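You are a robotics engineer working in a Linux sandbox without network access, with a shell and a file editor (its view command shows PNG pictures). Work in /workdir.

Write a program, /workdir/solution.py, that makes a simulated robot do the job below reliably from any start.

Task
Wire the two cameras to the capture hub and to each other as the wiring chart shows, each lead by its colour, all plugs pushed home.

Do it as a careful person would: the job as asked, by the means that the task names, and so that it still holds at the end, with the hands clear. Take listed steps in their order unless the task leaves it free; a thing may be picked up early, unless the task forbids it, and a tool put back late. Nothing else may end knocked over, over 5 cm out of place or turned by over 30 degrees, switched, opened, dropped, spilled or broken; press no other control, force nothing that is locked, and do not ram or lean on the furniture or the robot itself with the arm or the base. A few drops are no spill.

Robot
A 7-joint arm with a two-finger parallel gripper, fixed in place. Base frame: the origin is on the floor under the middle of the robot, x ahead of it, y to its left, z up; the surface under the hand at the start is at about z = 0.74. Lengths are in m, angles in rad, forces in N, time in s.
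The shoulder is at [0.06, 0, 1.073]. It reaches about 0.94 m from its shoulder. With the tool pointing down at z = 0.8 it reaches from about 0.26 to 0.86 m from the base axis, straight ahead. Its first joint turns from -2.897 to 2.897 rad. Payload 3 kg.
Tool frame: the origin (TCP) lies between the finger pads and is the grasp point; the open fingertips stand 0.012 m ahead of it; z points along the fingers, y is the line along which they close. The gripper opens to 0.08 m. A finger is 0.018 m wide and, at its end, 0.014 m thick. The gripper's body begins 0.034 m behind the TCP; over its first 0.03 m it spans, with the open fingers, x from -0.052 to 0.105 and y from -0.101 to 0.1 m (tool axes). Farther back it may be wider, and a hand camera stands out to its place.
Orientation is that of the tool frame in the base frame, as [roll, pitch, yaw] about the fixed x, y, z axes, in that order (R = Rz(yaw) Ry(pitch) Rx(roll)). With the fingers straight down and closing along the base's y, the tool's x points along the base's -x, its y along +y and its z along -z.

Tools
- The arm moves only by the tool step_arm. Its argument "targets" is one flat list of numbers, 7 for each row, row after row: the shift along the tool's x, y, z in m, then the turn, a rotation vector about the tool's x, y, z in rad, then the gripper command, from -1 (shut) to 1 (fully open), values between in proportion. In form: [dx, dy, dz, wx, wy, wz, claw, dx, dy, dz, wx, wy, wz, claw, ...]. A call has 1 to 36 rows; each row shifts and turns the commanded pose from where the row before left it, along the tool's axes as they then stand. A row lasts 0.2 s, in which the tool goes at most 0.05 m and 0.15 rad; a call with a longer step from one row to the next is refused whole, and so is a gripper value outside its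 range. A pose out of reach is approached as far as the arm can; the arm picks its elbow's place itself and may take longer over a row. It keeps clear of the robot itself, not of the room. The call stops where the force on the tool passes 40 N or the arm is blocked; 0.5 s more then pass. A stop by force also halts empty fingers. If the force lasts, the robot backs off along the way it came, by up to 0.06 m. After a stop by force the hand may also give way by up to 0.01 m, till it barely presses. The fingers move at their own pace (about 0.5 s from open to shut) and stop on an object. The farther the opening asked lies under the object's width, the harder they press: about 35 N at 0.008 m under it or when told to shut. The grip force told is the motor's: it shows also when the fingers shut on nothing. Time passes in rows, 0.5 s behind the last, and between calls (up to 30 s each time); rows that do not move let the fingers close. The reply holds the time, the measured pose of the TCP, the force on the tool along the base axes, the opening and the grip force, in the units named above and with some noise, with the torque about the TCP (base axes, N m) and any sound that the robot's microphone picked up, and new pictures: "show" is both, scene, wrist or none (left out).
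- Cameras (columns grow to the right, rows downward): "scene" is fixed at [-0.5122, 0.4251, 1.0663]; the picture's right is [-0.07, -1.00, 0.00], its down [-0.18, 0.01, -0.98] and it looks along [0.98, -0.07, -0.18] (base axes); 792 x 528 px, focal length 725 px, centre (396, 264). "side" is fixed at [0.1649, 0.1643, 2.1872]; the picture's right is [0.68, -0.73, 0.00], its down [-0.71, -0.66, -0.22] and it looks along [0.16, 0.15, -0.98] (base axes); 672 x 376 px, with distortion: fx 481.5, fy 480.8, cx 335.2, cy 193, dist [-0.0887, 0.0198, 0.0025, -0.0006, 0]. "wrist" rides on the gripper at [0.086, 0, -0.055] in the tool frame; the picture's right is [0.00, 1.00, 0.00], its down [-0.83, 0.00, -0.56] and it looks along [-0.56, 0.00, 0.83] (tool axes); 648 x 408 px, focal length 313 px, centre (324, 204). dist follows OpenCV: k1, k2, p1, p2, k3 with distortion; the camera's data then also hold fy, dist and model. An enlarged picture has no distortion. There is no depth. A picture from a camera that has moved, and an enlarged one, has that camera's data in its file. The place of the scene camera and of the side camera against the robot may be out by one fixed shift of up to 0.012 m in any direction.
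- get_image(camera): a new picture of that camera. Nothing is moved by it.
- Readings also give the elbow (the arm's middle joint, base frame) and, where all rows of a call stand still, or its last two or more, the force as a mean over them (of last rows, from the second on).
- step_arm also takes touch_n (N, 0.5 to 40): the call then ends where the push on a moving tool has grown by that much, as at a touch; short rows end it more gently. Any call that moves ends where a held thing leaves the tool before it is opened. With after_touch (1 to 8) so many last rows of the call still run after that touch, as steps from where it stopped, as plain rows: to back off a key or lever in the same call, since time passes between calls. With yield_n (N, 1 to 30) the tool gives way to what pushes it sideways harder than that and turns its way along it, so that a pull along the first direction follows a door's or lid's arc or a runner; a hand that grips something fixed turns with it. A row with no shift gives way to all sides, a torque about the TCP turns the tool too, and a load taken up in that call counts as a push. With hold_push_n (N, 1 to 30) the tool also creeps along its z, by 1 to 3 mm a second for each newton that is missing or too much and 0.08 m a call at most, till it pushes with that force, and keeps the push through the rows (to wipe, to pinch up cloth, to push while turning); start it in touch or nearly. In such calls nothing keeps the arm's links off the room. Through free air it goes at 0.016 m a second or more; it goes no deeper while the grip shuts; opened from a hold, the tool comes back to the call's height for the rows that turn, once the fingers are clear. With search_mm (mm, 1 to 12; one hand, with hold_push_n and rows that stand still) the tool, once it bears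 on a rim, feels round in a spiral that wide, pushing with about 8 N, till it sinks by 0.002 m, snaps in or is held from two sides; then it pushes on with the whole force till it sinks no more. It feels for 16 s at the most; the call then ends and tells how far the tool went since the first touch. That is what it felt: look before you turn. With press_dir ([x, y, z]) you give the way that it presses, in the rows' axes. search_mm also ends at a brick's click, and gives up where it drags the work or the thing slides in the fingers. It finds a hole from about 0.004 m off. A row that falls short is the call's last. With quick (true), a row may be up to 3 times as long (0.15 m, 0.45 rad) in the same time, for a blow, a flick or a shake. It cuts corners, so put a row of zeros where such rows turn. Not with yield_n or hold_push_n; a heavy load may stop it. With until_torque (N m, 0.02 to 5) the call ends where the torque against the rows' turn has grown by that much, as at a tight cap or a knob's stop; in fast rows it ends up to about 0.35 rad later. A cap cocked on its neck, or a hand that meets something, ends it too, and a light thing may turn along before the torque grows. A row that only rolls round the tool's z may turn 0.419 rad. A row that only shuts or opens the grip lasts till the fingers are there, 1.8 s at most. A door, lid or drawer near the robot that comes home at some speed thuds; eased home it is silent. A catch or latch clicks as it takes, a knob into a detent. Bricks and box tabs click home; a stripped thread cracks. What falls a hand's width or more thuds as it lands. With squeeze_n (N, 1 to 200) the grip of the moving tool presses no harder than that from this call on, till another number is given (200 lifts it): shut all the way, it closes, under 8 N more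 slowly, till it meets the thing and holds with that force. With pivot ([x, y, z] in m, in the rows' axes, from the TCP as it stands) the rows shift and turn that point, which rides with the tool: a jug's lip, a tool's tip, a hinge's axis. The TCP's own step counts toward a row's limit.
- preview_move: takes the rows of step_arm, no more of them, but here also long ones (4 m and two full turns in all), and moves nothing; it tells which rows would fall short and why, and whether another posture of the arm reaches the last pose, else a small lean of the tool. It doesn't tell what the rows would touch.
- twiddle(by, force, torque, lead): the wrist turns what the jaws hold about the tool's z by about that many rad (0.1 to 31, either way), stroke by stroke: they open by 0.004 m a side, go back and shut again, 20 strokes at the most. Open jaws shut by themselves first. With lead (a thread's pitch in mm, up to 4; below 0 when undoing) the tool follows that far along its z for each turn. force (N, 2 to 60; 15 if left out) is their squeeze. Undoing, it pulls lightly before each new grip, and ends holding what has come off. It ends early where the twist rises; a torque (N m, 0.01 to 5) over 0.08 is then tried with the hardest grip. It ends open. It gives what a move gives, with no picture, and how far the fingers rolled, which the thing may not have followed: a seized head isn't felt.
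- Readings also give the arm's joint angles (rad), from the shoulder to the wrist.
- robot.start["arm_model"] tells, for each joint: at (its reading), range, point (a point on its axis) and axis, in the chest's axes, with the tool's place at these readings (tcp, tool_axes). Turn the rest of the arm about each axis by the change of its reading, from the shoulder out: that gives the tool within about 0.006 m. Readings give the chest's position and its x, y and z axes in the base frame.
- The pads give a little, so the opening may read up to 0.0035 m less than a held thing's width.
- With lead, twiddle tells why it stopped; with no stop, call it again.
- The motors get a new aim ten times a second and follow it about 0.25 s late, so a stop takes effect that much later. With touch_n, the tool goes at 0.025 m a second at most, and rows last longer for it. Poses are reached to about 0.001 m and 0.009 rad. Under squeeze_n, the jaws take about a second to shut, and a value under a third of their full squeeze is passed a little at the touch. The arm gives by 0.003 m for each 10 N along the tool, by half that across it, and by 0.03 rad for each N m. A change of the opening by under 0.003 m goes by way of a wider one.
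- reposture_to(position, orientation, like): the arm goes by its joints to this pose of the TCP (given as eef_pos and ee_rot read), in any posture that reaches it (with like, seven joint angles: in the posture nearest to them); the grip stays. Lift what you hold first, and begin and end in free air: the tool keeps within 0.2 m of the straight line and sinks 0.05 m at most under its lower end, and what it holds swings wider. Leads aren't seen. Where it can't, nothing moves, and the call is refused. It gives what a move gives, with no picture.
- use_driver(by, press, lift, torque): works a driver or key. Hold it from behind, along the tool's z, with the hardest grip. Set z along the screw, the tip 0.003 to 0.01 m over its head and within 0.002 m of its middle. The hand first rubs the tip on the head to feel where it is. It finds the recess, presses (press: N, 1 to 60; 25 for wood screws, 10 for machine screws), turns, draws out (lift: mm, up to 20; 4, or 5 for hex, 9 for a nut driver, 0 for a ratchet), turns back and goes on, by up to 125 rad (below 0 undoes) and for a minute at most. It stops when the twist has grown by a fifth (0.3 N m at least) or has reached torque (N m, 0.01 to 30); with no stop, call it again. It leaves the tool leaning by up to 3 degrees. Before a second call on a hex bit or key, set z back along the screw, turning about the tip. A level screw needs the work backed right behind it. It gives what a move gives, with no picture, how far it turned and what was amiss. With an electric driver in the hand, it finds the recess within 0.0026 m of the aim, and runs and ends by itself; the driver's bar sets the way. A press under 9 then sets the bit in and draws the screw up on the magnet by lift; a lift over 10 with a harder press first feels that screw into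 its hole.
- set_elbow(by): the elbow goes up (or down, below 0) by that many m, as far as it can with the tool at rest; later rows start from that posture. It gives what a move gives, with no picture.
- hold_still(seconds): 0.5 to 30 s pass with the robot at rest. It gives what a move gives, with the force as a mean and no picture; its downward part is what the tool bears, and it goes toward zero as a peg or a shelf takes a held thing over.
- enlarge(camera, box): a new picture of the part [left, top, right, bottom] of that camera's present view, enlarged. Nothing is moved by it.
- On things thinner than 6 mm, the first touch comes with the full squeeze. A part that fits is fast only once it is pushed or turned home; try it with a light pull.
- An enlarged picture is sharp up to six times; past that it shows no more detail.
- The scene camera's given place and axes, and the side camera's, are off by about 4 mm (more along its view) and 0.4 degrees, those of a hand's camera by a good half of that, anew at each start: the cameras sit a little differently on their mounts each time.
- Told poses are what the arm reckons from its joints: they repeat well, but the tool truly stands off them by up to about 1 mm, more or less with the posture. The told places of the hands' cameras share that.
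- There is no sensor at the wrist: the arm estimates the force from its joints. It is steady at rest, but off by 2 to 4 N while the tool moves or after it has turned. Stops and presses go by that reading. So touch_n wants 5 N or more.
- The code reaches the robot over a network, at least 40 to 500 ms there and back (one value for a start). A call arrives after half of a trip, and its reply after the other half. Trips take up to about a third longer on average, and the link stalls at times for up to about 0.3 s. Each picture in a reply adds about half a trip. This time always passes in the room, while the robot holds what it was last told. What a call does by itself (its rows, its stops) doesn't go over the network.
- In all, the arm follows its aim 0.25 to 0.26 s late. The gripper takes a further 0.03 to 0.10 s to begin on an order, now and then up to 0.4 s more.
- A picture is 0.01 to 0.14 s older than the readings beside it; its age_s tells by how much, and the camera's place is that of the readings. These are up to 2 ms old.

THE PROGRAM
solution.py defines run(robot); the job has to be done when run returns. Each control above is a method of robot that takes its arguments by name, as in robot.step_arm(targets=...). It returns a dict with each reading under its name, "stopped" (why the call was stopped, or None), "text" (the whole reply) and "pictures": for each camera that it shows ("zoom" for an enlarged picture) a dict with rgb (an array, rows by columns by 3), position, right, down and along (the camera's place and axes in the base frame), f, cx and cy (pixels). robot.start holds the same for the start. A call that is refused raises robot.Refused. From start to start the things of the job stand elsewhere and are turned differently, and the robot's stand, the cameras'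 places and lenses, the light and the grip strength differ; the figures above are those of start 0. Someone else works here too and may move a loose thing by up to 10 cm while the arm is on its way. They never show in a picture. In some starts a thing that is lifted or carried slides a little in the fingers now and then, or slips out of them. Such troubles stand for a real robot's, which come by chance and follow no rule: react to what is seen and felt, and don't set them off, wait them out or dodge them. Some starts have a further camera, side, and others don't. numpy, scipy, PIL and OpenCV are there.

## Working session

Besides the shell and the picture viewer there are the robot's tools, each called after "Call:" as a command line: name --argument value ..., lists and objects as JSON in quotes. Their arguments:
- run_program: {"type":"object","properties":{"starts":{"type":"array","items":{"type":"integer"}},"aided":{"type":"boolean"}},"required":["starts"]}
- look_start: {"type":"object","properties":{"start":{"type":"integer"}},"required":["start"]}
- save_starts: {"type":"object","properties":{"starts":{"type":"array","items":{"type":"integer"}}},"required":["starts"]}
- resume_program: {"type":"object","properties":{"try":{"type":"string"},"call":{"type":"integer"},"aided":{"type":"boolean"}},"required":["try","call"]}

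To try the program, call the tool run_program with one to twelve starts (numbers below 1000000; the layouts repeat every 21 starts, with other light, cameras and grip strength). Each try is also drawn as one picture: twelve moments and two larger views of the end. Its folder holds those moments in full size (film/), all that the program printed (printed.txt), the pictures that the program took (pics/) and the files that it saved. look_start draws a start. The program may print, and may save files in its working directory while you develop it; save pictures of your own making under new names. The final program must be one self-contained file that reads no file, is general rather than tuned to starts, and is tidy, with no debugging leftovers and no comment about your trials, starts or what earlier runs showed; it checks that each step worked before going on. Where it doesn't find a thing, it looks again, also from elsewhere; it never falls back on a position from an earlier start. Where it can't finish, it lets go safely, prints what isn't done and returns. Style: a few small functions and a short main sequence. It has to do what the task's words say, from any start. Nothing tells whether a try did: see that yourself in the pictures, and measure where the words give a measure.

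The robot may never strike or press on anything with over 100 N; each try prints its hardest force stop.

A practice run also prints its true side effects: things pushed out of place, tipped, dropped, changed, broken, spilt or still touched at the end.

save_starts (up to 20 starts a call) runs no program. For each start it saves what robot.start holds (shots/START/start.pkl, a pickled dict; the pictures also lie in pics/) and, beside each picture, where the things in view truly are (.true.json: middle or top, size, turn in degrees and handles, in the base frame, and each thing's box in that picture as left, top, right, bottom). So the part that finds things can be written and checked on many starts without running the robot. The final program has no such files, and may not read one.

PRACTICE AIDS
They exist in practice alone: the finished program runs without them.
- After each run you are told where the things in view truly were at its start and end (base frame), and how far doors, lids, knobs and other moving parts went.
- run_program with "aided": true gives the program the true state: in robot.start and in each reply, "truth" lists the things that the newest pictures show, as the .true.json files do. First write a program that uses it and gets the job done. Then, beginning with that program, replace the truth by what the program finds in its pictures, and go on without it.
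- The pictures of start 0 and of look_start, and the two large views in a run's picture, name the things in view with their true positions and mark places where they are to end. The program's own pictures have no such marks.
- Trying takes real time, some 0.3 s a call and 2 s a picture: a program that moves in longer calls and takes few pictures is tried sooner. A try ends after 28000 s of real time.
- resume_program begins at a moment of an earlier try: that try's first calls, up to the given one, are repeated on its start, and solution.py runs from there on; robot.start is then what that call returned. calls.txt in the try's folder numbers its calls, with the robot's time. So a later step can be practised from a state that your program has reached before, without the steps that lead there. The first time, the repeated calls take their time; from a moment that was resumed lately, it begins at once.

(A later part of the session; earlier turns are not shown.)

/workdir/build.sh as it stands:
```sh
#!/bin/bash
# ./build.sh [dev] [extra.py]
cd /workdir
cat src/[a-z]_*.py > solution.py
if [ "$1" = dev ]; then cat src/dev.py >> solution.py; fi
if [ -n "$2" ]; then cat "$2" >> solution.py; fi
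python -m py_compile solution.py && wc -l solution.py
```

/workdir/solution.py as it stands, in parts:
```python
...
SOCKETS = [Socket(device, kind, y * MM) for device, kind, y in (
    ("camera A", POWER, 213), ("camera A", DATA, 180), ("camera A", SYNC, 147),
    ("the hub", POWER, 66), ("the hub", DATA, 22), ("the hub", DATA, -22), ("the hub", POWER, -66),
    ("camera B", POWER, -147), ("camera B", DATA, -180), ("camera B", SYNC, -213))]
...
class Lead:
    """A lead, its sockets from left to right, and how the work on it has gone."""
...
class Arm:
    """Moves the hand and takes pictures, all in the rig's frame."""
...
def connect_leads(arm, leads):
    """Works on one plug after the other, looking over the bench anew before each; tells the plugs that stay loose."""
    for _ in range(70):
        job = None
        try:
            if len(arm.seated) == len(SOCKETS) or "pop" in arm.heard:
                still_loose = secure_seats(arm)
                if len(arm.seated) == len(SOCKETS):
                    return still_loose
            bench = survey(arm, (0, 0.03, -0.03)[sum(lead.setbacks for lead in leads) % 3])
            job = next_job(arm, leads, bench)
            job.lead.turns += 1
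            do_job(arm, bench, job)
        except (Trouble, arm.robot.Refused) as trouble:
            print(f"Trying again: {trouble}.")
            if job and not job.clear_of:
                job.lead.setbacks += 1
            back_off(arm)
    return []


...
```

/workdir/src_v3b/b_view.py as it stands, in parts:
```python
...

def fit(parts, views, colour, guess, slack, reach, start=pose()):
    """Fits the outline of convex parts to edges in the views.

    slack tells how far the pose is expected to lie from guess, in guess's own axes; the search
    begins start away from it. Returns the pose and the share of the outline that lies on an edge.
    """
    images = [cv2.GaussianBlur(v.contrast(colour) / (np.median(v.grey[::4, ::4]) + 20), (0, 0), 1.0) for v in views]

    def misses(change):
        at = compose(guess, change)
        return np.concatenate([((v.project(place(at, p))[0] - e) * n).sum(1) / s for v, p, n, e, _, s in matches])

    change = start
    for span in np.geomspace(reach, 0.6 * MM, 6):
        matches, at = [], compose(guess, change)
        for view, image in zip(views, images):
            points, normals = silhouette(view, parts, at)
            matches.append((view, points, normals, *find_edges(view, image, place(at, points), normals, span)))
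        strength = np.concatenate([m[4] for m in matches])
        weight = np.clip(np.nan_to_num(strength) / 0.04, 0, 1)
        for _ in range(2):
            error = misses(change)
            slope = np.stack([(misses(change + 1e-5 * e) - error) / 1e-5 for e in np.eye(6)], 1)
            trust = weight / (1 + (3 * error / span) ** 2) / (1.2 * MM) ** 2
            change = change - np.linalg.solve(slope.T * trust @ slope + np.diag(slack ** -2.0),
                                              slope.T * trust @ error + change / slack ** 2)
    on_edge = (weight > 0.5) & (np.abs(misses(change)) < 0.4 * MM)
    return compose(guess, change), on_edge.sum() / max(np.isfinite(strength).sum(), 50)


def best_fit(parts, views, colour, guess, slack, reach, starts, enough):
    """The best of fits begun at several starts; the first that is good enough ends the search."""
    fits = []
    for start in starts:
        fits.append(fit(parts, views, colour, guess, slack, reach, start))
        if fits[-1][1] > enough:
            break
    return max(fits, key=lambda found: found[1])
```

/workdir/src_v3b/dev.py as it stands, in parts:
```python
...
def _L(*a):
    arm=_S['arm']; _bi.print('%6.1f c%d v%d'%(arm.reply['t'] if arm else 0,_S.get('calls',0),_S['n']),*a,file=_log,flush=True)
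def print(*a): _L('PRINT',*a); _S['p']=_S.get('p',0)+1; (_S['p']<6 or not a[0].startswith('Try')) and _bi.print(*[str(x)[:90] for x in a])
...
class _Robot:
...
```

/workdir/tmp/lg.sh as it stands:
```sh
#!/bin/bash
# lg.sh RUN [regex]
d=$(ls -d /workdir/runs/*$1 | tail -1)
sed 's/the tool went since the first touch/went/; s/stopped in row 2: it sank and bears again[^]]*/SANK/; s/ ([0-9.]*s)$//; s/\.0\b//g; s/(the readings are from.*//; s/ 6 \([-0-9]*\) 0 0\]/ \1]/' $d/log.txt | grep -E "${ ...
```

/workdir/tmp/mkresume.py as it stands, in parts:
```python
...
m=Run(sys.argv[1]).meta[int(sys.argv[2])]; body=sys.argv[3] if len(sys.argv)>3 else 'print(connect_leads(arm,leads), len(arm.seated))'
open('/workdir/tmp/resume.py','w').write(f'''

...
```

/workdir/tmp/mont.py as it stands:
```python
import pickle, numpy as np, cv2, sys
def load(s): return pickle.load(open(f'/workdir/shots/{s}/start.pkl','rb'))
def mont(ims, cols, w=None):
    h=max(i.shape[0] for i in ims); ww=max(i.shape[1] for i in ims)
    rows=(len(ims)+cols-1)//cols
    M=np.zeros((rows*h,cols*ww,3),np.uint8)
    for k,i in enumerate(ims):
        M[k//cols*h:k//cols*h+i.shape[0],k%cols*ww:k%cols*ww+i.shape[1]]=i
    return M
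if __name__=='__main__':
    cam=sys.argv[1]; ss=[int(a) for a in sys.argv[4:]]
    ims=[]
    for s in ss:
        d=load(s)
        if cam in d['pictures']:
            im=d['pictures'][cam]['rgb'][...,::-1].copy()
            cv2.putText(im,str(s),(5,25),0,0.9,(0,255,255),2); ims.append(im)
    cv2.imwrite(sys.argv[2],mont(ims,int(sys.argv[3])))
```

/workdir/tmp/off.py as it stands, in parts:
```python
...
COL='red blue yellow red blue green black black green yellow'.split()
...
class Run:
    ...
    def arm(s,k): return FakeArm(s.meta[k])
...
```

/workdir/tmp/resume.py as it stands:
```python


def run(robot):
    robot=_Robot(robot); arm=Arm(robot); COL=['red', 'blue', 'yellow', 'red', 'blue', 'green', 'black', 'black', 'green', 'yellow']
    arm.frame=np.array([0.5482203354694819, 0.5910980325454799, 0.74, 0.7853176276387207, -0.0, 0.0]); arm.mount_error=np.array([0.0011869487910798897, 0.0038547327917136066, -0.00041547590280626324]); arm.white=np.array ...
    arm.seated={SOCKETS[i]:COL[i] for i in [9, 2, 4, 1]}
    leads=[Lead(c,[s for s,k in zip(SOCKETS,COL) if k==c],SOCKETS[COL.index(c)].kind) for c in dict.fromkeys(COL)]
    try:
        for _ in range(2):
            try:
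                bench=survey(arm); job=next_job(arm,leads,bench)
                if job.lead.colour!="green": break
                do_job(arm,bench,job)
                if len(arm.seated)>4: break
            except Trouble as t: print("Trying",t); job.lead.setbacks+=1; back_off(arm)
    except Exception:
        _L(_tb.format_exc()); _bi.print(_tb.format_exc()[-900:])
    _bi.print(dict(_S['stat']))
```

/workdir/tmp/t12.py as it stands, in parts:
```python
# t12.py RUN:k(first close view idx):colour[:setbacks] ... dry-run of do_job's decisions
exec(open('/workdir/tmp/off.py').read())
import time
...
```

View /workdir/tmp/a.png

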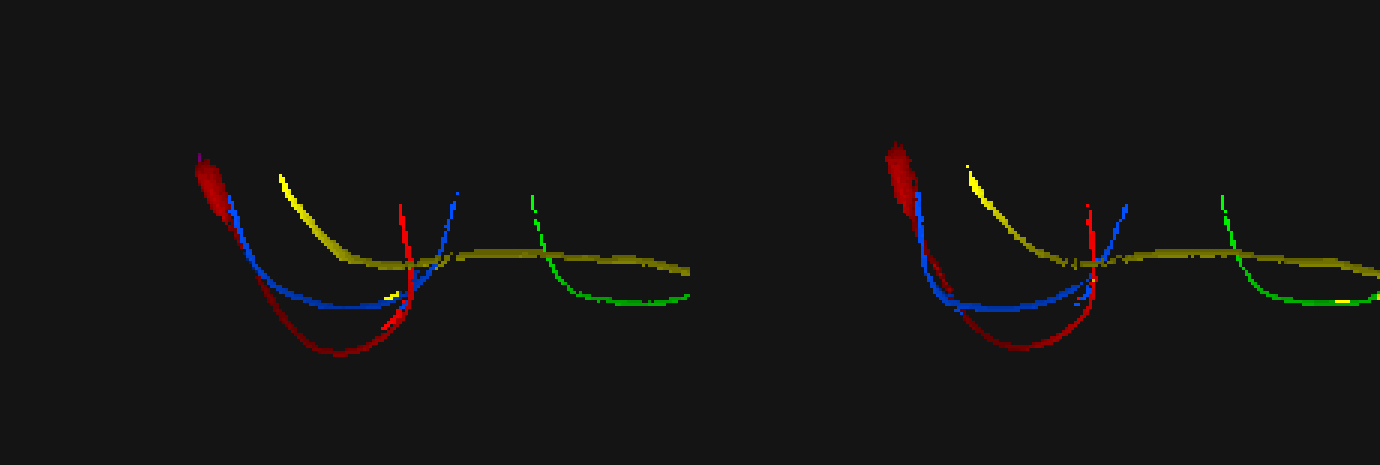

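```bash
cd /workdir && cat > tmp/mkresume2.py <<'EOF'
# mkresume2.py RUN:viewidx:time ... -> tmp/resume.py (state picked by robot time)
exec(open('/workdir/tmp/off.py').read())
S={}
for a in sys.argv[1:]:
    n,k,t=a.split(':'); m=Run(n).meta[int(k)]; S[float(t)]=(m['frame'].tolist(),m['mount_error'].tolist(),m['white'].tolist(),m['seated'])
open('/workdir/tmp/resume.py','w').write(f'''

def run(robot):
    robot=_Robot(robot); arm=Arm(robot); COL={COL!r}; S={S!r}
    a,b,c,d=S[min(S,key=lambda t:abs(t-robot.start['t']))]
    arm.frame,arm.mount_error,arm.white=np.array(a),np.array(b),np.array(c)
    arm.seated={{SOCKETS[i]:COL[i] for i in d}}
    leads=[Lead(c,[s for s,k in zip(SOCKETS,COL) if k==c],SOCKETS[COL.index(c)].kind) for c in dict.fromkeys(COL)]
    for l in leads: l.cleared=list(SOCKETS)
    try:
        print(str((connect_leads(arm,leads), len(arm.seated))))
    except Exception:
        _L(_tb.format_exc()); _bi.print(_tb.format_exc()[-900:])
    _bi.print(dict(_S['stat']))
''')
EOF
python tmp/mkresume2.py 021_start106:208:917 021_start113:104:472 021_start117:117:544 && ./build.sh dev tmp/resume.py && sed -i 's/for _ in range(70):/for _ in range(22):/' solution.py && python tmp/t12.py 021_start106:209:black 021_start113:105:green 2>&1 | tail
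```

```text
1142 solution.py
021_start106:209:black job [-100.0 -180.0 6.0 -36.0] far [-132.1 -154.4 3.0 -42.3] true [array([-16., -65.,  50.]), array([-100., -179.,    6.])]
   plug [-97.1 -180.3 4.5 -39.4 -1.0 -0.1] body None
   shift [-165.9 -122.5 13.5 -30.0 -0.0] 90 crowd 1.1 5 z30 [-168.3 -181.5 15.0 -42.1] 1.7s
021_start113:105:green job [-106.0 -182.0 6.0 -36.0] far [-97.1 -207.1 3.0 -65.4] true [array([-16., -23.,  50.]), array([-109., -184.,    6.])]
   plug [-106.8 -182.7 5.5 -40.4 2.0 0.3] body None
   shift [-166.1 -129.2 13.5 -45.0 -0.0] 80 crowd 0.0 5 z30 [-177.9 -149.7 15.0 -64.3] 1.2s
```

Call:
resume_program --try "021_start113" --call 294 --aided true

```text
start 113: the program ran to its end; ended at 807 s after 199 calls; force stops 0; side effects: none; picture: runs/022_start113/film.png
truly, at the start (base frame, m): red lead middle [0.305, 0.695, 0.743]; red plug middle [0.326, 0.784, 0.746], turned -30.0 degrees; red plug middle [0.406, 0.738, 0.746], turned -30.0 degrees; blue lead middle [0.245, 0.531, 0.743]; blue plug middle [0.277, 0.636, 0.746], turned -47.0 degrees; blue plug middle [0.352, 0.556, 0.746], turned -47.0 degrees; yellow lead middle [0.391, 0.356, 0.743]; yellow plug middle [0.381, 0.535, 0.746], turned -47.0 degrees; yellow plug middle [0.57, 0.333, 0.746], turned -48.0 degrees; green lead middle [0.572, 0.284, 0.743]; green plug middle [0.555, 0.392, 0.746], turned -21.0 degrees; green plug middle [0.658, 0.352, 0.746], turned -21.0 degrees; black lead middle [0.735, 0.151, 0.743]; black plug middle [0.796, 0.234, 0.746], turned -63.0 degrees; black plug middle [0.838, 0.153, 0.746], turned -63.0 degrees
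truly, at the end (base frame, m): red lead middle [0.371, 0.555, 0.776]; red plug middle [0.387, 0.659, 0.79], turned -45.0 degrees; red plug middle [0.491, 0.556, 0.79], turned -45.0 degrees; blue lead middle [0.404, 0.516, 0.772]; blue plug middle [0.41, 0.635, 0.79], turned -43.0 degrees; blue plug middle [0.521, 0.524, 0.79], turned -45.0 degrees; yellow lead middle [0.5, 0.423, 0.759]; yellow plug middle [0.435, 0.614, 0.79], turned -44.0 degrees; yellow plug middle [0.689, 0.36, 0.79], turned -44.0 degrees; green lead middle [0.546, 0.374, 0.772]; green plug middle [0.552, 0.493, 0.79], turned -45.0 degrees; green plug middle [0.665, 0.381, 0.79], turned -44.0 degrees; black lead middle [0.548, 0.37, 0.774]; black plug middle [0.584, 0.462, 0.79], turned -45.0 degrees; black plug middle [0.641, 0.405, 0.79], turned -45.0 degrees; wiring chart middle [0.759, 0.642, 0.873], turned -48.0 degrees
([], 10)
{'shift': 2, 'push_True': 5}
```

Call:
resume_program --try "021_start106" --call 593 --aided true

```text
start 106: the program ran to its end; ended at 1013 s after 62 calls; force stops 0; side effects: none; picture: runs/023_start106/film.png
truly, at the start (base frame, m): red lead middle [0.049, 0.715, 0.743]; red plug middle [0.102, 0.803, 0.746], turned -57.0 degrees; red plug middle [0.152, 0.725, 0.746], turned -57.0 degrees; blue lead middle [0.152, 0.601, 0.743]; blue plug middle [0.201, 0.7, 0.746], turned -57.0 degrees; blue plug middle [0.262, 0.608, 0.746], turned -57.0 degrees; yellow lead middle [0.462, 0.381, 0.743]; yellow plug middle [0.411, 0.553, 0.746], turned -34.0 degrees; yellow plug middle [0.641, 0.401, 0.746], turned -33.0 degrees; green lead middle [0.595, 0.303, 0.744]; green plug middle [0.576, 0.411, 0.746], turned -19.0 degrees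; green plug middle [0.679, 0.373, 0.746], turned -19.0 degrees; black lead middle [0.614, 0.206, 0.744]; black plug middle [0.676, 0.298, 0.746], turned -57.0 degrees; black plug middle [0.713, 0.2, 0.746], turned -63.0 degrees
truly, at the end (base frame, m): red lead middle [0.307, 0.616, 0.776]; red plug middle [0.316, 0.73, 0.79], turned -45.0 degrees; red plug middle [0.42, 0.626, 0.79], turned -45.0 degrees; blue lead middle [0.333, 0.586, 0.772]; blue plug middle [0.34, 0.706, 0.79], turned -42.0 degrees; blue plug middle [0.451, 0.595, 0.79], turned -45.0 degrees; yellow lead middle [0.429, 0.494, 0.759]; yellow plug middle [0.364, 0.685, 0.79], turned -44.0 degrees; yellow plug middle [0.619, 0.43, 0.79], turned -45.0 degrees; green lead middle [0.476, 0.444, 0.773]; green plug middle [0.482, 0.564, 0.79], turned -45.0 degrees; green plug middle [0.593, 0.452, 0.79], turned -45.0 degrees; black lead middle [0.479, 0.439, 0.777]; black plug middle [0.513, 0.533, 0.79], turned -45.0 degrees; black plug middle [0.57, 0.476, 0.791], turned -45.0 degrees; wiring chart middle [0.715, 0.7, 0.873], turned -40.0 degrees
([], 10)
{'shift': 1, 'push_True': 1}
```

Call:
resume_program --try "021_start117" --call 342 --aided true

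```text
start 117: the program ran to its end; ended at 749 s after 127 calls; force stops 0; side effects: none; picture: runs/024_start117/film.png
truly, at the start (base frame, m): red lead middle [0.183, 0.596, 0.742]; red plug middle [0.156, 0.696, 0.746], turned -11.0 degrees; red plug middle [0.246, 0.678, 0.746], turned -11.0 degrees; blue lead middle [0.344, 0.606, 0.743]; blue plug middle [0.345, 0.716, 0.746], turned -30.0 degrees; blue plug middle [0.44, 0.66, 0.746], turned -30.0 degrees; yellow lead middle [0.373, 0.467, 0.743]; yellow plug middle [0.348, 0.646, 0.746], turned -42.0 degrees; yellow plug middle [0.553, 0.46, 0.746], turned -42.0 degrees; green lead middle [0.5, 0.262, 0.741]; green plug middle [0.498, 0.372, 0.746], turned -29.0 degrees; green plug middle [0.595, 0.319, 0.746], turned -29.0 degrees; black lead middle [0.74, 0.168, 0.743]; black plug middle [0.801, 0.251, 0.746], turned -63.0 degrees; black plug middle [0.843, 0.169, 0.746], turned -63.0 degrees
truly, at the end (base frame, m): red lead middle [0.414, 0.581, 0.775]; red plug middle [0.422, 0.695, 0.79], turned -45.0 degrees; red plug middle [0.526, 0.591, 0.791], turned -45.0 degrees; blue lead middle [0.442, 0.559, 0.766]; blue plug middle [0.445, 0.671, 0.791], turned -45.0 degrees; blue plug middle [0.557, 0.56, 0.79], turned -45.0 degrees; yellow lead middle [0.539, 0.457, 0.757]; yellow plug middle [0.47, 0.649, 0.79], turned -44.0 degrees; yellow plug middle [0.725, 0.395, 0.79], turned -44.0 degrees; green lead middle [0.58, 0.41, 0.772]; green plug middle [0.588, 0.528, 0.79], turned -45.0 degrees; green plug middle [0.7, 0.417, 0.79], turned -45.0 degrees; black lead middle [0.583, 0.405, 0.777]; black plug middle [0.619, 0.498, 0.791], turned -45.0 degrees; black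 plug middle [0.676, 0.44, 0.791], turned -45.0 degrees; wiring chart middle [0.662, 0.792, 0.873], turned -46.0 degrees
Trying again: the fingers do not hold the red cable.
([], 10)
{'shift': 1, 'push_True': 3, 'again': 1}
```

```bash
cd /workdir && rm -rf src_v3c && cp -r src src_v3c && ./build.sh && cat tmp/seat.py && tmp/lg.sh 023_start106 'seat|next_job|push_home' | tail -16 && tmp/lg.sh 024_start117 'next_job|plan_shift|TROUBLE|push_home|loose_seats|pop|press_again|close_on'
```

```text
1047 solution.py
exec(open('/workdir/tmp/off.py').read())
COL='red blue yellow red blue green black black green yellow'.split()
for name in sys.argv[1:]:
    R=Run(name); last={}; print('==',name); fr=R.meta[-1]['frame']
    for k,m in enumerate(R.meta):
        for t in m['truth'] or []:
            c=local(fr,t['centre'])
            for i,s in enumerate(SOCKETS):
                d=c-[-15*MM+(s.kind.tip-10*MM)/2,s.y,50*MM]
                if t['name'].startswith(COL[i]) and np.abs(d).max()<12*MM:
                    v=np.r_[d/MM,wrap(np.radians(t['yaw']+90)-fr[3],np.pi)/DEG,t['tilt']-90]
                    if i not in last or np.abs(v-last[i]).max()>0.9:
                        print('  v%d'%k,i,COL[i],np.round(v,1),'' if i in last else 'NEW'); last[i]=v
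1012.6 c62 v23 best_fit seat yellow y147 [-0.2 -0.3 0 0.9 -0.3 0.2] q 0.76
1012.6 c62 v23 best_fit seat yellow y-213 [0.3 -0.1 -0 0.2 -0.3 -0.1] q 0.94
1012.6 c62 v23 best_fit seat yellow y-213 [-0.2 -0.3 -0 0 -0.3 0.2] q 0.72
1012.6 c62 v23 best_fit seat blue y22 [0.1 0.3 0 -0.2 -0.3 -0] q 0.94
1012.6 c62 v23 best_fit seat blue y180 [-0.3 -0.2 -0 2.8 0.1 0] q 0.94
1012.6 c62 v23 best_fit seat green y-22 [0.5 0.2 -0 -0 -0.5 -0] q 0.94
1012.6 c62 v23 best_fit seat green y-180 [0.6 0.1 -0 -0.3 0.3 0] q 0.94
1012.6 c62 v23 best_fit seat red y66 [0.1 0.3 0 -0.4 0.1 0.1] q 0.95
1012.6 c62 v23 best_fit seat red y66 [0.2 0.2 0 -0.6 0.1 0.4] q 0.65
1012.6 c62 v23 best_fit seat red y213 [0 -0 -0 -0.3 0.6 0] q 0.94
1012.6 c62 v23 best_fit seat red y213 [-0.1 0 -0 -0.5 -0.3 -0.1] q 0.61
1012.6 c62 v23 best_fit seat black y-66 [1 -0.1 -0 0.5 -0.1 -0.1] q 0.82
1012.6 c62 v23 best_fit seat black y-66 [0.8 0.3 -0 1.1 0 -0.2] q 0.51
1012.6 c62 v23 best_fit seat black y-147 [0.4 0 -0 -0.5 0.8 0.1] q 0.82
1012.6 c62 v23 best_fit seat black y-147 [0.8 -0.2 -0 -1.1 -0.1 -0.1] q 0.55
1012.6 c62 v23 loose_seats [0, 1, 2, 3, 4, 5, 6, 7, 8, 9] loose []
 554.8 c10 v5 next_job >>> red [-66 188 6 24] -> 0 
 569 c22 v11 plan_shift [-145.8 145.4 13.5 45 -0] open 20 behind 90 cost 6.5 crowd 1.9 n5 z30 -> [-164.7 157.7 15 49.3]
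 577.5 c25 v11 close_on off [0.4 0.1 2.6] w 0
 592.2 c37 v16 next_job >>> red [-70 192 6 24] -> 0 
 609.9 c46 v19 close_on off [0.5 -0.4 1.5] w 12.1
 621.2 c52 v20 push_home True off [1.2 0.4 0.6 -0 3.1]
 635.8 c64 v25 next_job >>> black [-60 -370 6 -24] -> 6 
 650.9 c73 v28 close_on off [-0.1 0.2 0.3] w 12.2
 663.3 c79 v29 push_home True off [1.9 0.3 1.2 0.1 1.1]
 680 c91 v34 next_job >>> black [-178 -244 6 -84] -> 7 
 698.4 c100 v37 close_on off [0.5 0 0.2] w 12.2
 711.3 c106 v38 push_home True off [1 0.2 0.8 0.3 1.4]
 721.7 c114 v41 loose_seats [0, 1, 2, 3, 4, 5, 6, 7, 8, 9] loose [1]
 731.2 c117 v41 close_on off [-0.8 0.8 0.4] w 6.4
 743.1 c121 v41 press_again 1
 748.4 c127 v44 loose_seats [0, 1, 2, 3, 4, 5, 6, 7, 8, 9] loose []
```

```bash
cd /workdir && python - <<'EOF'
import glob,json,collections
C=collections.Counter()
for f in glob.glob('shots/*/pics/*wrist.json')+glob.glob('runs/*/pics/000_wrist.json'):
    if 'true' in f: continue
    d=json.load(open(f)); C[tuple(sorted(d))]+=1
    C[('f',round(d.get('f',0),-1))]+=1
print(C)
EOF
sed -i 's/\bstarts\b/seeds/g; s/reach, start=pose())/reach, seed=pose())/; s/begins start away from it/begins seed away from it/; s/    change = start$/    change = seed/; s/for start in seeds:/for seed in seeds:/; s/slack, reach, start))/slack, reach, seed))/' src/[a-z]_*.py && grep -n '\bstart' src/[a-z]_*.py; ./build.sh dev
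```

```text
Counter({('age_s', 'along', 'cx', 'cy', 'down', 'f', 'position', 'right'): 107, ('f', 310.0): 107})
src/c_arm.py:9:        self.robot, self.reply, self.claw = robot, robot.start, 1.0
src/c_arm.py:60:        self.heard += "".join(line for line in self.reply["text"].splitlines() if line.startswith("heard"))
src/f_plan.py:139:    for start in ([lifted, drawn], [lifted]):
src/f_plan.py:140:        route = [*start, raised(start[-1], z), raised(goal, z), raised(goal, 30 * MM)]
src/f_plan.py:141:        if (start[-1][0] > min(lifted[0] - 1 * MM, -0.24) and not snags(barriers, route[:len(start) + 2 - high])
1128 solution.py
```

Call:
run_program --starts '[130,131,132,133,134,135,136,137,138,139,140,141]' --aided false

```text
start 130: the program ran to its end; ended at 626 s after 415 calls; force stops 0; side effects: none; picture: runs/025_start130/film.png
truly, at the start (base frame, m): red lead middle [0.054, 0.588, 0.742]; red plug middle [0.076, 0.689, 0.746], turned -39.0 degrees; red plug middle [0.148, 0.631, 0.746], turned -39.0 degrees; blue lead middle [0.163, 0.643, 0.743]; blue plug middle [0.21, 0.743, 0.746], turned -55.0 degrees; blue plug middle [0.273, 0.653, 0.746], turned -55.0 degrees; yellow lead middle [0.282, 0.386, 0.742]; yellow plug middle [0.251, 0.564, 0.746], turned -40.0 degrees; yellow plug middle [0.462, 0.385, 0.746], turned -40.0 degrees; green lead middle [0.468, 0.251, 0.743]; green plug middle [0.507, 0.354, 0.746], turned -51.0 degrees; green plug middle [0.577, 0.268, 0.746], turned -51.0 degrees; black lead middle [0.655, 0.293, 0.743]; black plug middle [0.728, 0.365, 0.746], turned -72.0 degrees; black plug middle [0.757, 0.278, 0.746], turned -72.0 degrees
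truly, at the end (base frame, m): red lead middle [0.272, 0.581, 0.775]; red plug middle [0.281, 0.695, 0.79], turned -45.0 degrees; red plug middle [0.384, 0.591, 0.79], turned -45.0 degrees; blue lead middle [0.3, 0.554, 0.765]; blue plug middle [0.304, 0.671, 0.79], turned -44.0 degrees; blue plug middle [0.415, 0.56, 0.79], turned -45.0 degrees; yellow lead middle [0.414, 0.46, 0.77]; yellow plug middle [0.329, 0.65, 0.79], turned -45.0 degrees; yellow plug middle [0.583, 0.395, 0.79], turned -46.0 degrees; green lead middle [0.44, 0.41, 0.773]; green plug middle [0.446, 0.529, 0.79], turned -45.0 degrees; green plug middle [0.558, 0.416, 0.79], turned -44.0 degrees; black lead middle [0.442, 0.406, 0.774]; black plug middle [0.478, 0.498, 0.79], turned -45.0 degrees; black plug middle [0.535, 0.44, 0.79], turned -45.0 degrees
Trying again: something keeps the fingers off the green plug.
Trying again: something keeps the fingers off the green plug.
All ten plugs are home.
{'shift': 3, 'push_True': 10}

start 131: the program ran to its end; ended at 473 s after 319 calls; force stops 0; side effects: none; picture: runs/025_start131/film.png
truly, at the start (base frame, m): red lead middle [0.111, 0.62, 0.743]; red plug middle [0.127, 0.722, 0.746], turned -35.0 degrees; red plug middle [0.202, 0.669, 0.746], turned -35.0 degrees; blue lead middle [0.212, 0.68, 0.743]; blue plug middle [0.232, 0.788, 0.746], turned -41.0 degrees; blue plug middle [0.315, 0.716, 0.746], turned -40.0 degrees; yellow lead middle [0.316, 0.445, 0.743]; yellow plug middle [0.315, 0.624, 0.746], turned -50.0 degrees; yellow plug middle [0.493, 0.414, 0.746], turned -50.0 degrees; green lead middle [0.522, 0.231, 0.743]; green plug middle [0.508, 0.339, 0.746], turned -23.0 degrees; green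 plug middle [0.61, 0.297, 0.746], turned -22.0 degrees; black lead middle [0.655, 0.256, 0.743]; black plug middle [0.724, 0.335, 0.746], turned -71.0 degrees; black plug middle [0.754, 0.248, 0.746], turned -71.0 degrees
truly, at the end (base frame, m): red lead middle [0.307, 0.616, 0.776]; red plug middle [0.316, 0.73, 0.79], turned -45.0 degrees; red plug middle [0.42, 0.626, 0.791], turned -45.0 degrees; blue lead middle [0.336, 0.589, 0.765]; blue plug middle [0.339, 0.706, 0.79], turned -44.0 degrees; blue plug middle [0.451, 0.595, 0.79], turned -45.0 degrees; yellow lead middle [0.447, 0.494, 0.77]; yellow plug middle [0.364, 0.685, 0.79], turned -45.0 degrees; yellow plug middle [0.618, 0.431, 0.79], turned -46.0 degrees; green lead middle [0.475, 0.445, 0.773]; green plug middle [0.482, 0.564, 0.79], turned -45.0 degrees; green plug middle [0.594, 0.452, 0.79], turned -44.0 degrees; black lead middle [0.482, 0.437, 0.776]; black plug middle [0.513, 0.533, 0.79], turned -45.0 degrees; black plug middle [0.57, 0.476, 0.79], turned -45.0 degrees
All ten plugs are home.
{'push_True': 10, 'shift': 1}

start 132: the program ran to its end; ended at 684 s after 435 calls; force stops 0; side effects: none; picture: runs/025_start132/film.png
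truly, at the start (base frame, m): red lead middle [0.284, 0.601, 0.743]; red plug middle [0.296, 0.704, 0.746], turned -33.0 degrees; red plug middle [0.373, 0.654, 0.746], turned -33.0 degrees; blue lead middle [0.24, 0.389, 0.742]; blue plug middle [0.279, 0.492, 0.746], turned -51.0 degrees; blue plug middle [0.348, 0.407, 0.747], turned -51.0 degrees; yellow lead middle [0.374, 0.313, 0.743]; yellow plug middle [0.389, 0.493, 0.746], turned -55.0 degrees; yellow plug middle [0.547, 0.267, 0.746], turned -55.0 degrees; green lead middle [0.543, 0.225, 0.743]; green plug middle [0.606, 0.315, 0.746], turned -65.0 degrees; green plug middle [0.652, 0.215, 0.746], turned -65.0 degrees; black lead middle [0.705, 0.181, 0.743]; black plug middle [0.782, 0.256, 0.746], turned -78.0 degrees; black plug middle [0.802, 0.166, 0.746], turned -78.0 degrees
truly, at the end (base frame, m): red lead middle [0.378, 0.475, 0.776]; red plug middle [0.387, 0.589, 0.79], turned -45.0 degrees; red plug middle [0.49, 0.485, 0.79], turned -45.0 degrees; blue lead middle [0.405, 0.445, 0.77]; blue plug middle [0.41, 0.565, 0.79], turned -43.0 degrees; blue plug middle [0.521, 0.454, 0.79], turned -45.0 degrees; yellow lead middle [0.499, 0.354, 0.758]; yellow plug middle [0.435, 0.543, 0.79], turned -44.0 degrees; yellow plug middle [0.69, 0.289, 0.79], turned -44.0 degrees; green lead middle [0.547, 0.303, 0.772]; green plug middle [0.552, 0.423, 0.79], turned -45.0 degrees; green plug middle [0.665, 0.31, 0.79], turned -44.0 degrees; black lead middle [0.556, 0.292, 0.776]; black plug middle [0.584, 0.391, 0.791], turned -45.0 degrees; black plug middle [0.641, 0.334, 0.79], turned -45.0 degrees
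All ten plugs are home.
{'shift': 5, 'push_True': 10}

start 133: the program ran to its end; ended at 578 s after 348 calls; force stops 0; side effects: none; picture: runs/025_start133/film.png
truly, at the start (base frame, m): red lead middle [0.123, 0.704, 0.743]; red plug middle [0.109, 0.806, 0.746], turned -18.0 degrees; red plug middle [0.196, 0.777, 0.746], turned -18.0 degrees; blue lead middle [0.132, 0.399, 0.738]; blue plug middle [0.123, 0.509, 0.746], turned -26.0 degrees; blue plug middle [0.222, 0.461, 0.746], turned -26.0 degrees; yellow lead middle [0.307, 0.395, 0.743]; yellow plug middle [0.279, 0.573, 0.746], turned -41.0 degrees; yellow plug middle [0.486, 0.391, 0.746], turned -41.0 degrees; green lead middle [0.496, 0.205, 0.743]; green plug middle [0.504, 0.314, 0.746], turned -34.0 degrees; green plug middle [0.595, 0.253, 0.746], turned -34.0 degrees; black lead middle [0.635, 0.235, 0.747]; black plug middle [0.699, 0.317, 0.746], turned -65.0 degrees; black plug middle [0.737, 0.233, 0.746], turned -65.0 degrees
truly, at the end (base frame, m): red lead middle [0.237, 0.545, 0.777]; red plug middle [0.245, 0.659, 0.791], turned -45.0 degrees; red plug middle [0.349, 0.556, 0.79], turned -45.0 degrees; blue lead middle [0.262, 0.515, 0.773]; blue plug middle [0.269, 0.635, 0.79], turned -43.0 degrees; blue plug middle [0.38, 0.524, 0.79], turned -46.0 degrees; yellow lead middle [0.36, 0.423, 0.758]; yellow plug middle [0.294, 0.614, 0.79], turned -43.0 degrees; yellow plug middle [0.548, 0.359, 0.79], turned -44.0 degrees; green lead middle [0.405, 0.374, 0.773]; green plug middle [0.411, 0.493, 0.79], turned -45.0 degrees; green plug middle [0.523, 0.381, 0.79], turned -43.0 degrees; black lead middle [0.408, 0.368, 0.778]; black plug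 middle [0.442, 0.462, 0.79], turned -45.0 degrees; black plug middle [0.5, 0.405, 0.79], turned -45.0 degrees
All ten plugs are home.
{'shift': 2, 'push_True': 10}

start 134: the program ran to its end; ended at 799 s after 406 calls; force stops 0; side effects: none; picture: runs/025_start134/film.png
truly, at the start (base frame, m): red lead middle [0.305, 0.695, 0.743]; red plug middle [0.326, 0.784, 0.746], turned -30.0 degrees; red plug middle [0.406, 0.738, 0.746], turned -30.0 degrees; blue lead middle [0.245, 0.531, 0.743]; blue plug middle [0.277, 0.636, 0.746], turned -47.0 degrees; blue plug middle [0.352, 0.556, 0.746], turned -47.0 degrees; yellow lead middle [0.391, 0.355, 0.743]; yellow plug middle [0.381, 0.535, 0.746], turned -47.0 degrees; yellow plug middle [0.57, 0.333, 0.746], turned -48.0 degrees; green lead middle [0.572, 0.284, 0.743]; green plug middle [0.555, 0.392, 0.746], turned -21.0 degrees; green plug middle [0.658, 0.352, 0.746], turned -21.0 degrees; black lead middle [0.735, 0.151, 0.743]; black plug middle [0.796, 0.234, 0.746], turned -63.0 degrees; black plug middle [0.838, 0.153, 0.746], turned -63.0 degrees
truly, at the end (base frame, m): red lead middle [0.371, 0.555, 0.775]; red plug middle [0.387, 0.66, 0.79], turned -45.0 degrees; red plug middle [0.49, 0.556, 0.79], turned -45.0 degrees; blue lead middle [0.403, 0.516, 0.772]; blue plug middle [0.41, 0.636, 0.79], turned -44.0 degrees; blue plug middle [0.521, 0.524, 0.79], turned -45.0 degrees; yellow lead middle [0.5, 0.422, 0.759]; yellow plug middle [0.435, 0.614, 0.79], turned -44.0 degrees; yellow plug middle [0.689, 0.36, 0.79], turned -45.0 degrees; green lead middle [0.546, 0.374, 0.772]; green plug middle [0.552, 0.493, 0.79], turned -45.0 degrees; green plug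 middle [0.665, 0.381, 0.79], turned -44.0 degrees; black lead middle [0.548, 0.37, 0.774]; black plug middle [0.584, 0.462, 0.79], turned -45.0 degrees; black plug middle [0.641, 0.405, 0.79], turned -45.0 degrees
All ten plugs are home.
{'shift': 4, 'push_True': 10}

start 135: the program ran to its end; ended at 569 s after 348 calls; force stops 0; side effects: none; picture: runs/025_start135/film.png
truly, at the start (base frame, m): red lead middle [0.089, 0.58, 0.743]; red plug middle [0.111, 0.681, 0.746], turned -38.0 degrees; red plug middle [0.183, 0.624, 0.746], turned -38.0 degrees; blue lead middle [0.214, 0.598, 0.745]; blue plug middle [0.189, 0.7, 0.746], turned -12.0 degrees; blue plug middle [0.297, 0.677, 0.746], turned -12.0 degrees; yellow lead middle [0.323, 0.432, 0.743]; yellow plug middle [0.293, 0.61, 0.746], turned -41.0 degrees; yellow plug middle [0.502, 0.43, 0.746], turned -41.0 degrees; green lead middle [0.484, 0.199, 0.743]; green plug middle [0.46, 0.306, 0.746], turned -18.0 degrees; green plug middle [0.565, 0.273, 0.746], turned -18.0 degrees; black lead middle [0.722, 0.178, 0.743]; black plug middle [0.689, 0.276, 0.746], turned -8.0 degrees; black plug middle [0.781, 0.264, 0.746], turned -8.0 degrees
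truly, at the end (base frame, m): red lead middle [0.272, 0.58, 0.776]; red plug middle [0.281, 0.695, 0.79], turned -45.0 degrees; red plug middle [0.384, 0.591, 0.79], turned -45.0 degrees; blue lead middle [0.294, 0.555, 0.773]; blue plug middle [0.304, 0.671, 0.79], turned -43.0 degrees; blue plug middle [0.415, 0.56, 0.79], turned -45.0 degrees; yellow lead middle [0.395, 0.457, 0.759]; yellow plug middle [0.329, 0.649, 0.79], turned -43.0 degrees; yellow plug middle [0.583, 0.395, 0.79], turned -44.0 degrees; green lead middle [0.44, 0.41, 0.773]; green plug middle [0.447, 0.529, 0.79], turned -45.0 degrees; green plug middle [0.558, 0.416, 0.79], turned -44.0 degrees; black lead middle [0.442, 0.405, 0.775]; black plug middle [0.478, 0.498, 0.79], turned -45.0 degrees; black plug middle [0.535, 0.44, 0.79], turned -45.0 degrees
All ten plugs are home.
{'push_True': 10, 'shift': 2}

start 136: the program ran to its end; ended at 592 s after 406 calls; force stops 0; side effects: none; picture: runs/025_start136/film.png
truly, at the start (base frame, m): red lead middle [0.084, 0.601, 0.74]; red plug middle [0.061, 0.701, 0.746], turned -13.0 degrees; red plug middle [0.15, 0.68, 0.746], turned -13.0 degrees; blue lead middle [0.229, 0.615, 0.744]; blue plug middle [0.277, 0.714, 0.746], turned -55.0 degrees; blue plug middle [0.338, 0.623, 0.746], turned -57.0 degrees; yellow lead middle [0.333, 0.511, 0.743]; yellow plug middle [0.314, 0.692, 0.746], turned -44.0 degrees; yellow plug middle [0.511, 0.498, 0.746], turned -44.0 degrees; green lead middle [0.422, 0.349, 0.743]; green plug middle [0.446, 0.455, 0.746], turned -43.0 degrees; green plug middle [0.527, 0.381, 0.746], turned -43.0 degrees; black lead middle [0.665, 0.316, 0.743]; black plug middle [0.668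, 0.419, 0.746], turned -28.0 degrees; black plug middle [0.749, 0.376, 0.746], turned -28.0 degrees
truly, at the end (base frame, m): red lead middle [0.272, 0.651, 0.776]; red plug middle [0.28, 0.766, 0.79], turned -45.0 degrees; red plug middle [0.384, 0.662, 0.79], turned -45.0 degrees; blue lead middle [0.297, 0.622, 0.773]; blue plug middle [0.304, 0.741, 0.79], turned -43.0 degrees; blue plug middle [0.415, 0.63, 0.79], turned -45.0 degrees; yellow lead middle [0.395, 0.528, 0.759]; yellow plug middle [0.329, 0.72, 0.79], turned -43.0 degrees; yellow plug middle [0.583, 0.466, 0.79], turned -44.0 degrees; green lead middle [0.44, 0.481, 0.773]; green plug middle [0.447, 0.599, 0.79], turned -45.0 degrees; green plug middle [0.558, 0.487, 0.79], turned -44.0 degrees; black lead middle [0.442, 0.476, 0.774]; black plug middle [0.478, 0.568, 0.79], turned -45.0 degrees; black plug middle [0.535, 0.511, 0.79], turned -45.0 degrees
All ten plugs are home.
{'shift': 4, 'push_True': 10}

start 137: the program ran to its end; ended at 674 s after 435 calls; force stops 0; side effects: none; picture: runs/025_start137/film.png
truly, at the start (base frame, m): red lead middle [0.317, 0.705, 0.743]; red plug middle [0.382, 0.784, 0.746], turned -66.0 degrees; red plug middle [0.42, 0.7, 0.746], turned -66.0 degrees; blue lead middle [0.357, 0.42, 0.746]; blue plug middle [0.356, 0.531, 0.746], turned -30.0 degrees; blue plug middle [0.451, 0.476, 0.746], turned -29.0 degrees; yellow lead middle [0.41, 0.423, 0.743]; yellow plug middle [0.385, 0.601, 0.746], turned -42.0 degrees; yellow plug middle [0.59, 0.416, 0.746], turned -42.0 degrees; green lead middle [0.635, 0.162, 0.743]; green plug middle [0.623, 0.271, 0.746], turned -24.0 degrees; green plug middle [0.724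, 0.226, 0.746], turned -24.0 degrees; black lead middle [0.766, 0.196, 0.743]; black plug middle [0.797, 0.301, 0.746], turned -52.0 degrees; black plug middle [0.854, 0.229, 0.746], turned -52.0 degrees
truly, at the end (base frame, m): red lead middle [0.413, 0.51, 0.776]; red plug middle [0.422, 0.624, 0.79], turned -45.0 degrees; red plug middle [0.526, 0.52, 0.79], turned -45.0 degrees; blue lead middle [0.437, 0.482, 0.773]; blue plug middle [0.445, 0.6, 0.79], turned -44.0 degrees; blue plug middle [0.557, 0.489, 0.79], turned -45.0 degrees; yellow lead middle [0.536, 0.387, 0.759]; yellow plug middle [0.47, 0.579, 0.79], turned -44.0 degrees; yellow plug middle [0.725, 0.324, 0.79], turned -45.0 degrees; green lead middle [0.582, 0.339, 0.77]; green plug middle [0.588, 0.458, 0.79], turned -45.0 degrees; green plug middle [0.7, 0.346, 0.79], turned -44.0 degrees; black lead middle [0.596, 0.325, 0.773]; black plug middle [0.619, 0.427, 0.789], turned -45.0 degrees; black plug middle [0.676, 0.37, 0.79], turned -45.0 degrees
All ten plugs are home.
{'shift': 5, 'push_True': 10}

start 138: the program ran to its end; ended at 537 s after 319 calls; force stops 0; side effects: none; picture: runs/025_start138/film.png
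truly, at the start (base frame, m): red lead middle [0.183, 0.596, 0.742]; red plug middle [0.156, 0.696, 0.746], turned -11.0 degrees; red plug middle [0.246, 0.678, 0.746], turned -11.0 degrees; blue lead middle [0.344, 0.606, 0.743]; blue plug middle [0.345, 0.716, 0.746], turned -30.0 degrees; blue plug middle [0.44, 0.66, 0.746], turned -30.0 degrees; yellow lead middle [0.373, 0.467, 0.743]; yellow plug middle [0.348, 0.646, 0.746], turned -42.0 degrees; yellow plug middle [0.553, 0.46, 0.746], turned -42.0 degrees; green lead middle [0.5, 0.262, 0.741]; green plug middle [0.498, 0.372, 0.746], turned -29.0 degrees; green plug middle [0.595, 0.319, 0.746], turned -29.0 degrees; black lead middle [0.74, 0.168, 0.743]; black plug middle [0.801, 0.251, 0.746], turned -63.0 degrees; black plug middle [0.843, 0.169, 0.746], turned -63.0 degrees
truly, at the end (base frame, m): red lead middle [0.413, 0.581, 0.776]; red plug middle [0.422, 0.695, 0.79], turned -46.0 degrees; red plug middle [0.526, 0.591, 0.79], turned -45.0 degrees; blue lead middle [0.438, 0.552, 0.772]; blue plug middle [0.445, 0.671, 0.79], turned -45.0 degrees; blue plug middle [0.557, 0.56, 0.79], turned -45.0 degrees; yellow lead middle [0.536, 0.458, 0.759]; yellow plug middle [0.47, 0.649, 0.79], turned -44.0 degrees; yellow plug middle [0.725, 0.395, 0.79], turned -44.0 degrees; green lead middle [0.581, 0.41, 0.772]; green plug middle [0.588, 0.529, 0.79], turned -45.0 degrees; green plug middle [0.7, 0.416, 0.79], turned -45.0 degrees; black lead middle [0.583, 0.405, 0.774]; black plug middle [0.619, 0.498, 0.79], turned -45.0 degrees; black plug middle [0.676, 0.44, 0.79], turned -45.0 degrees
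All ten plugs are home.
{'push_True': 10, 'shift': 1}

start 139: the program ran to its end; ended at 840 s after 435 calls; force stops 0; side effects: none; picture: runs/025_start139/film.png
truly, at the start (base frame, m): red lead middle [0.264, 0.658, 0.743]; red plug middle [0.235, 0.757, 0.746], turned -10.0 degrees; red plug middle [0.326, 0.74, 0.746], turned -10.0 degrees; blue lead middle [0.272, 0.407, 0.743]; blue plug middle [0.298, 0.514, 0.746], turned -44.0 degrees; blue plug middle [0.378, 0.438, 0.746], turned -44.0 degrees; yellow lead middle [0.397, 0.393, 0.743]; yellow plug middle [0.4, 0.573, 0.746], turned -51.0 degrees; yellow plug middle [0.573, 0.358, 0.746], turned -51.0 degrees; green lead middle [0.567, 0.193, 0.743]; green plug middle [0.585, 0.301, 0.746], turned -40.0 degrees; green plug middle [0.669, 0.231, 0.746], turned -39.0 degrees; black lead middle [0.714, 0.073, 0.743]; black plug middle [0.732, 0.174, 0.746], turned -37.0 degrees; black plug middle [0.806, 0.119, 0.746], turned -37.0 degrees; lens module middle [0.861, -0.009, 0.754], turned -45.0 degrees
truly, at the end (base frame, m): red lead middle [0.342, 0.51, 0.777]; red plug middle [0.351, 0.624, 0.791], turned -45.0 degrees; red plug middle [0.455, 0.52, 0.79], turned -45.0 degrees; blue lead middle [0.368, 0.48, 0.773]; blue plug middle [0.375, 0.6, 0.79], turned -43.0 degrees; blue plug middle [0.486, 0.489, 0.79], turned -45.0 degrees; yellow lead middle [0.465, 0.387, 0.759]; yellow plug middle [0.4, 0.579, 0.79], turned -44.0 degrees; yellow plug middle [0.654, 0.324, 0.79], turned -44.0 degrees; green lead middle [0.51, 0.339, 0.772]; green plug middle [0.517, 0.458, 0.79], turned -45.0 degrees; green plug middle [0.629, 0.346, 0.79], turned -45.0 degrees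; black lead middle [0.513, 0.334, 0.775]; black plug middle [0.549, 0.427, 0.79], turned -45.0 degrees; black plug middle [0.606, 0.37, 0.79], turned -45.0 degrees
All ten plugs are home.
{'shift': 5, 'push_True': 10}

start 140: the program ran to its end; ended at 672 s after 406 calls; force stops 0; side effects: none; picture: runs/025_start140/film.png
truly, at the start (base frame, m): red lead middle [0.195, 0.702, 0.743]; red plug middle [0.186, 0.805, 0.746], turned -21.0 degrees; red plug middle [0.272, 0.771, 0.746], turned -21.0 degrees; blue lead middle [0.169, 0.447, 0.742]; blue plug middle [0.2, 0.559, 0.746], turned -42.0 degrees; blue plug middle [0.275, 0.466, 0.747], turned -47.0 degrees; yellow lead middle [0.273, 0.409, 0.743]; yellow plug middle [0.303, 0.586, 0.746], turned -59.0 degrees; yellow plug middle [0.443, 0.348, 0.746], turned -59.0 degrees; green lead middle [0.451, 0.308, 0.743]; green plug middle [0.505, 0.403, 0.746], turned -59.0 degrees; green plug middle [0.561, 0.309, 0.746], turned -59.0 degrees; black lead middle [0.629, 0.234, 0.743]; black plug middle [0.712, 0.294, 0.746], turned -81.0 degrees; black plug middle [0.727, 0.204, 0.746], turned -81.0 degrees
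truly, at the end (base frame, m): red lead middle [0.272, 0.581, 0.775]; red plug middle [0.281, 0.695, 0.79], turned -45.0 degrees; red plug middle [0.384, 0.591, 0.79], turned -45.0 degrees; blue lead middle [0.298, 0.551, 0.772]; blue plug middle [0.304, 0.671, 0.79], turned -43.0 degrees; blue plug middle [0.416, 0.56, 0.79], turned -45.0 degrees; yellow lead middle [0.395, 0.459, 0.758]; yellow plug middle [0.329, 0.65, 0.79], turned -44.0 degrees; yellow plug middle [0.583, 0.395, 0.79], turned -45.0 degrees; green lead middle [0.44, 0.41, 0.772]; green plug middle [0.447, 0.528, 0.79], turned -45.0 degrees; green plug middle [0.558, 0.416, 0.79], turned -44.0 degrees; black lead middle [0.442, 0.405, 0.774]; black plug middle [0.478, 0.498, 0.79], turned -45.0 degrees; black plug middle [0.535, 0.44, 0.79], turned -45.0 degrees
All ten plugs are home.
{'shift': 4, 'push_True': 10}

start 141: the program ran to its end; ended at 540 s after 348 calls; force stops 0; side effects: none; picture: runs/025_start141/film.png
truly, at the start (base frame, m): red lead middle [0.074, 0.611, 0.743]; red plug middle [0.13, 0.697, 0.746], turned -59.0 degrees; red plug middle [0.177, 0.618, 0.746], turned -59.0 degrees; blue lead middle [0.245, 0.492, 0.743]; blue plug middle [0.298, 0.588, 0.746], turned -59.0 degrees; blue plug middle [0.355, 0.494, 0.746], turned -59.0 degrees; yellow lead middle [0.467, 0.27, 0.743]; yellow plug middle [0.435, 0.447, 0.746], turned -40.0 degrees; yellow plug middle [0.647, 0.271, 0.746], turned -40.0 degrees; green lead middle [0.491, 0.15, 0.742]; green plug middle [0.528, 0.253, 0.746], turned -50.0 degrees; green plug middle [0.599, 0.169, 0.746], turned -50.0 degrees; black lead middle [0.655, 0.066, 0.743]; black plug middle [0.684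, 0.165, 0.746], turned -43.0 degrees; black plug middle [0.752, 0.102, 0.746], turned -42.0 degrees
truly, at the end (base frame, m): red lead middle [0.343, 0.51, 0.776]; red plug middle [0.351, 0.624, 0.79], turned -45.0 degrees; red plug middle [0.455, 0.52, 0.79], turned -45.0 degrees; blue lead middle [0.369, 0.48, 0.773]; blue plug middle [0.375, 0.6, 0.79], turned -44.0 degrees; blue plug middle [0.486, 0.489, 0.79], turned -45.0 degrees; yellow lead middle [0.465, 0.389, 0.758]; yellow plug middle [0.4, 0.579, 0.79], turned -43.0 degrees; yellow plug middle [0.654, 0.324, 0.79], turned -44.0 degrees; green lead middle [0.51, 0.339, 0.774]; green plug middle [0.517, 0.458, 0.79], turned -45.0 degrees; green plug middle [0.629, 0.346, 0.79], turned -45.0 degrees; black lead middle [0.513, 0.334, 0.776]; black plug middle [0.549, 0.427, 0.79], turned -45.0 degrees; black plug middle [0.606, 0.37, 0.79], turned -45.0 degrees
All ten plugs are home.
{'shift': 2, 'push_True': 10}
```

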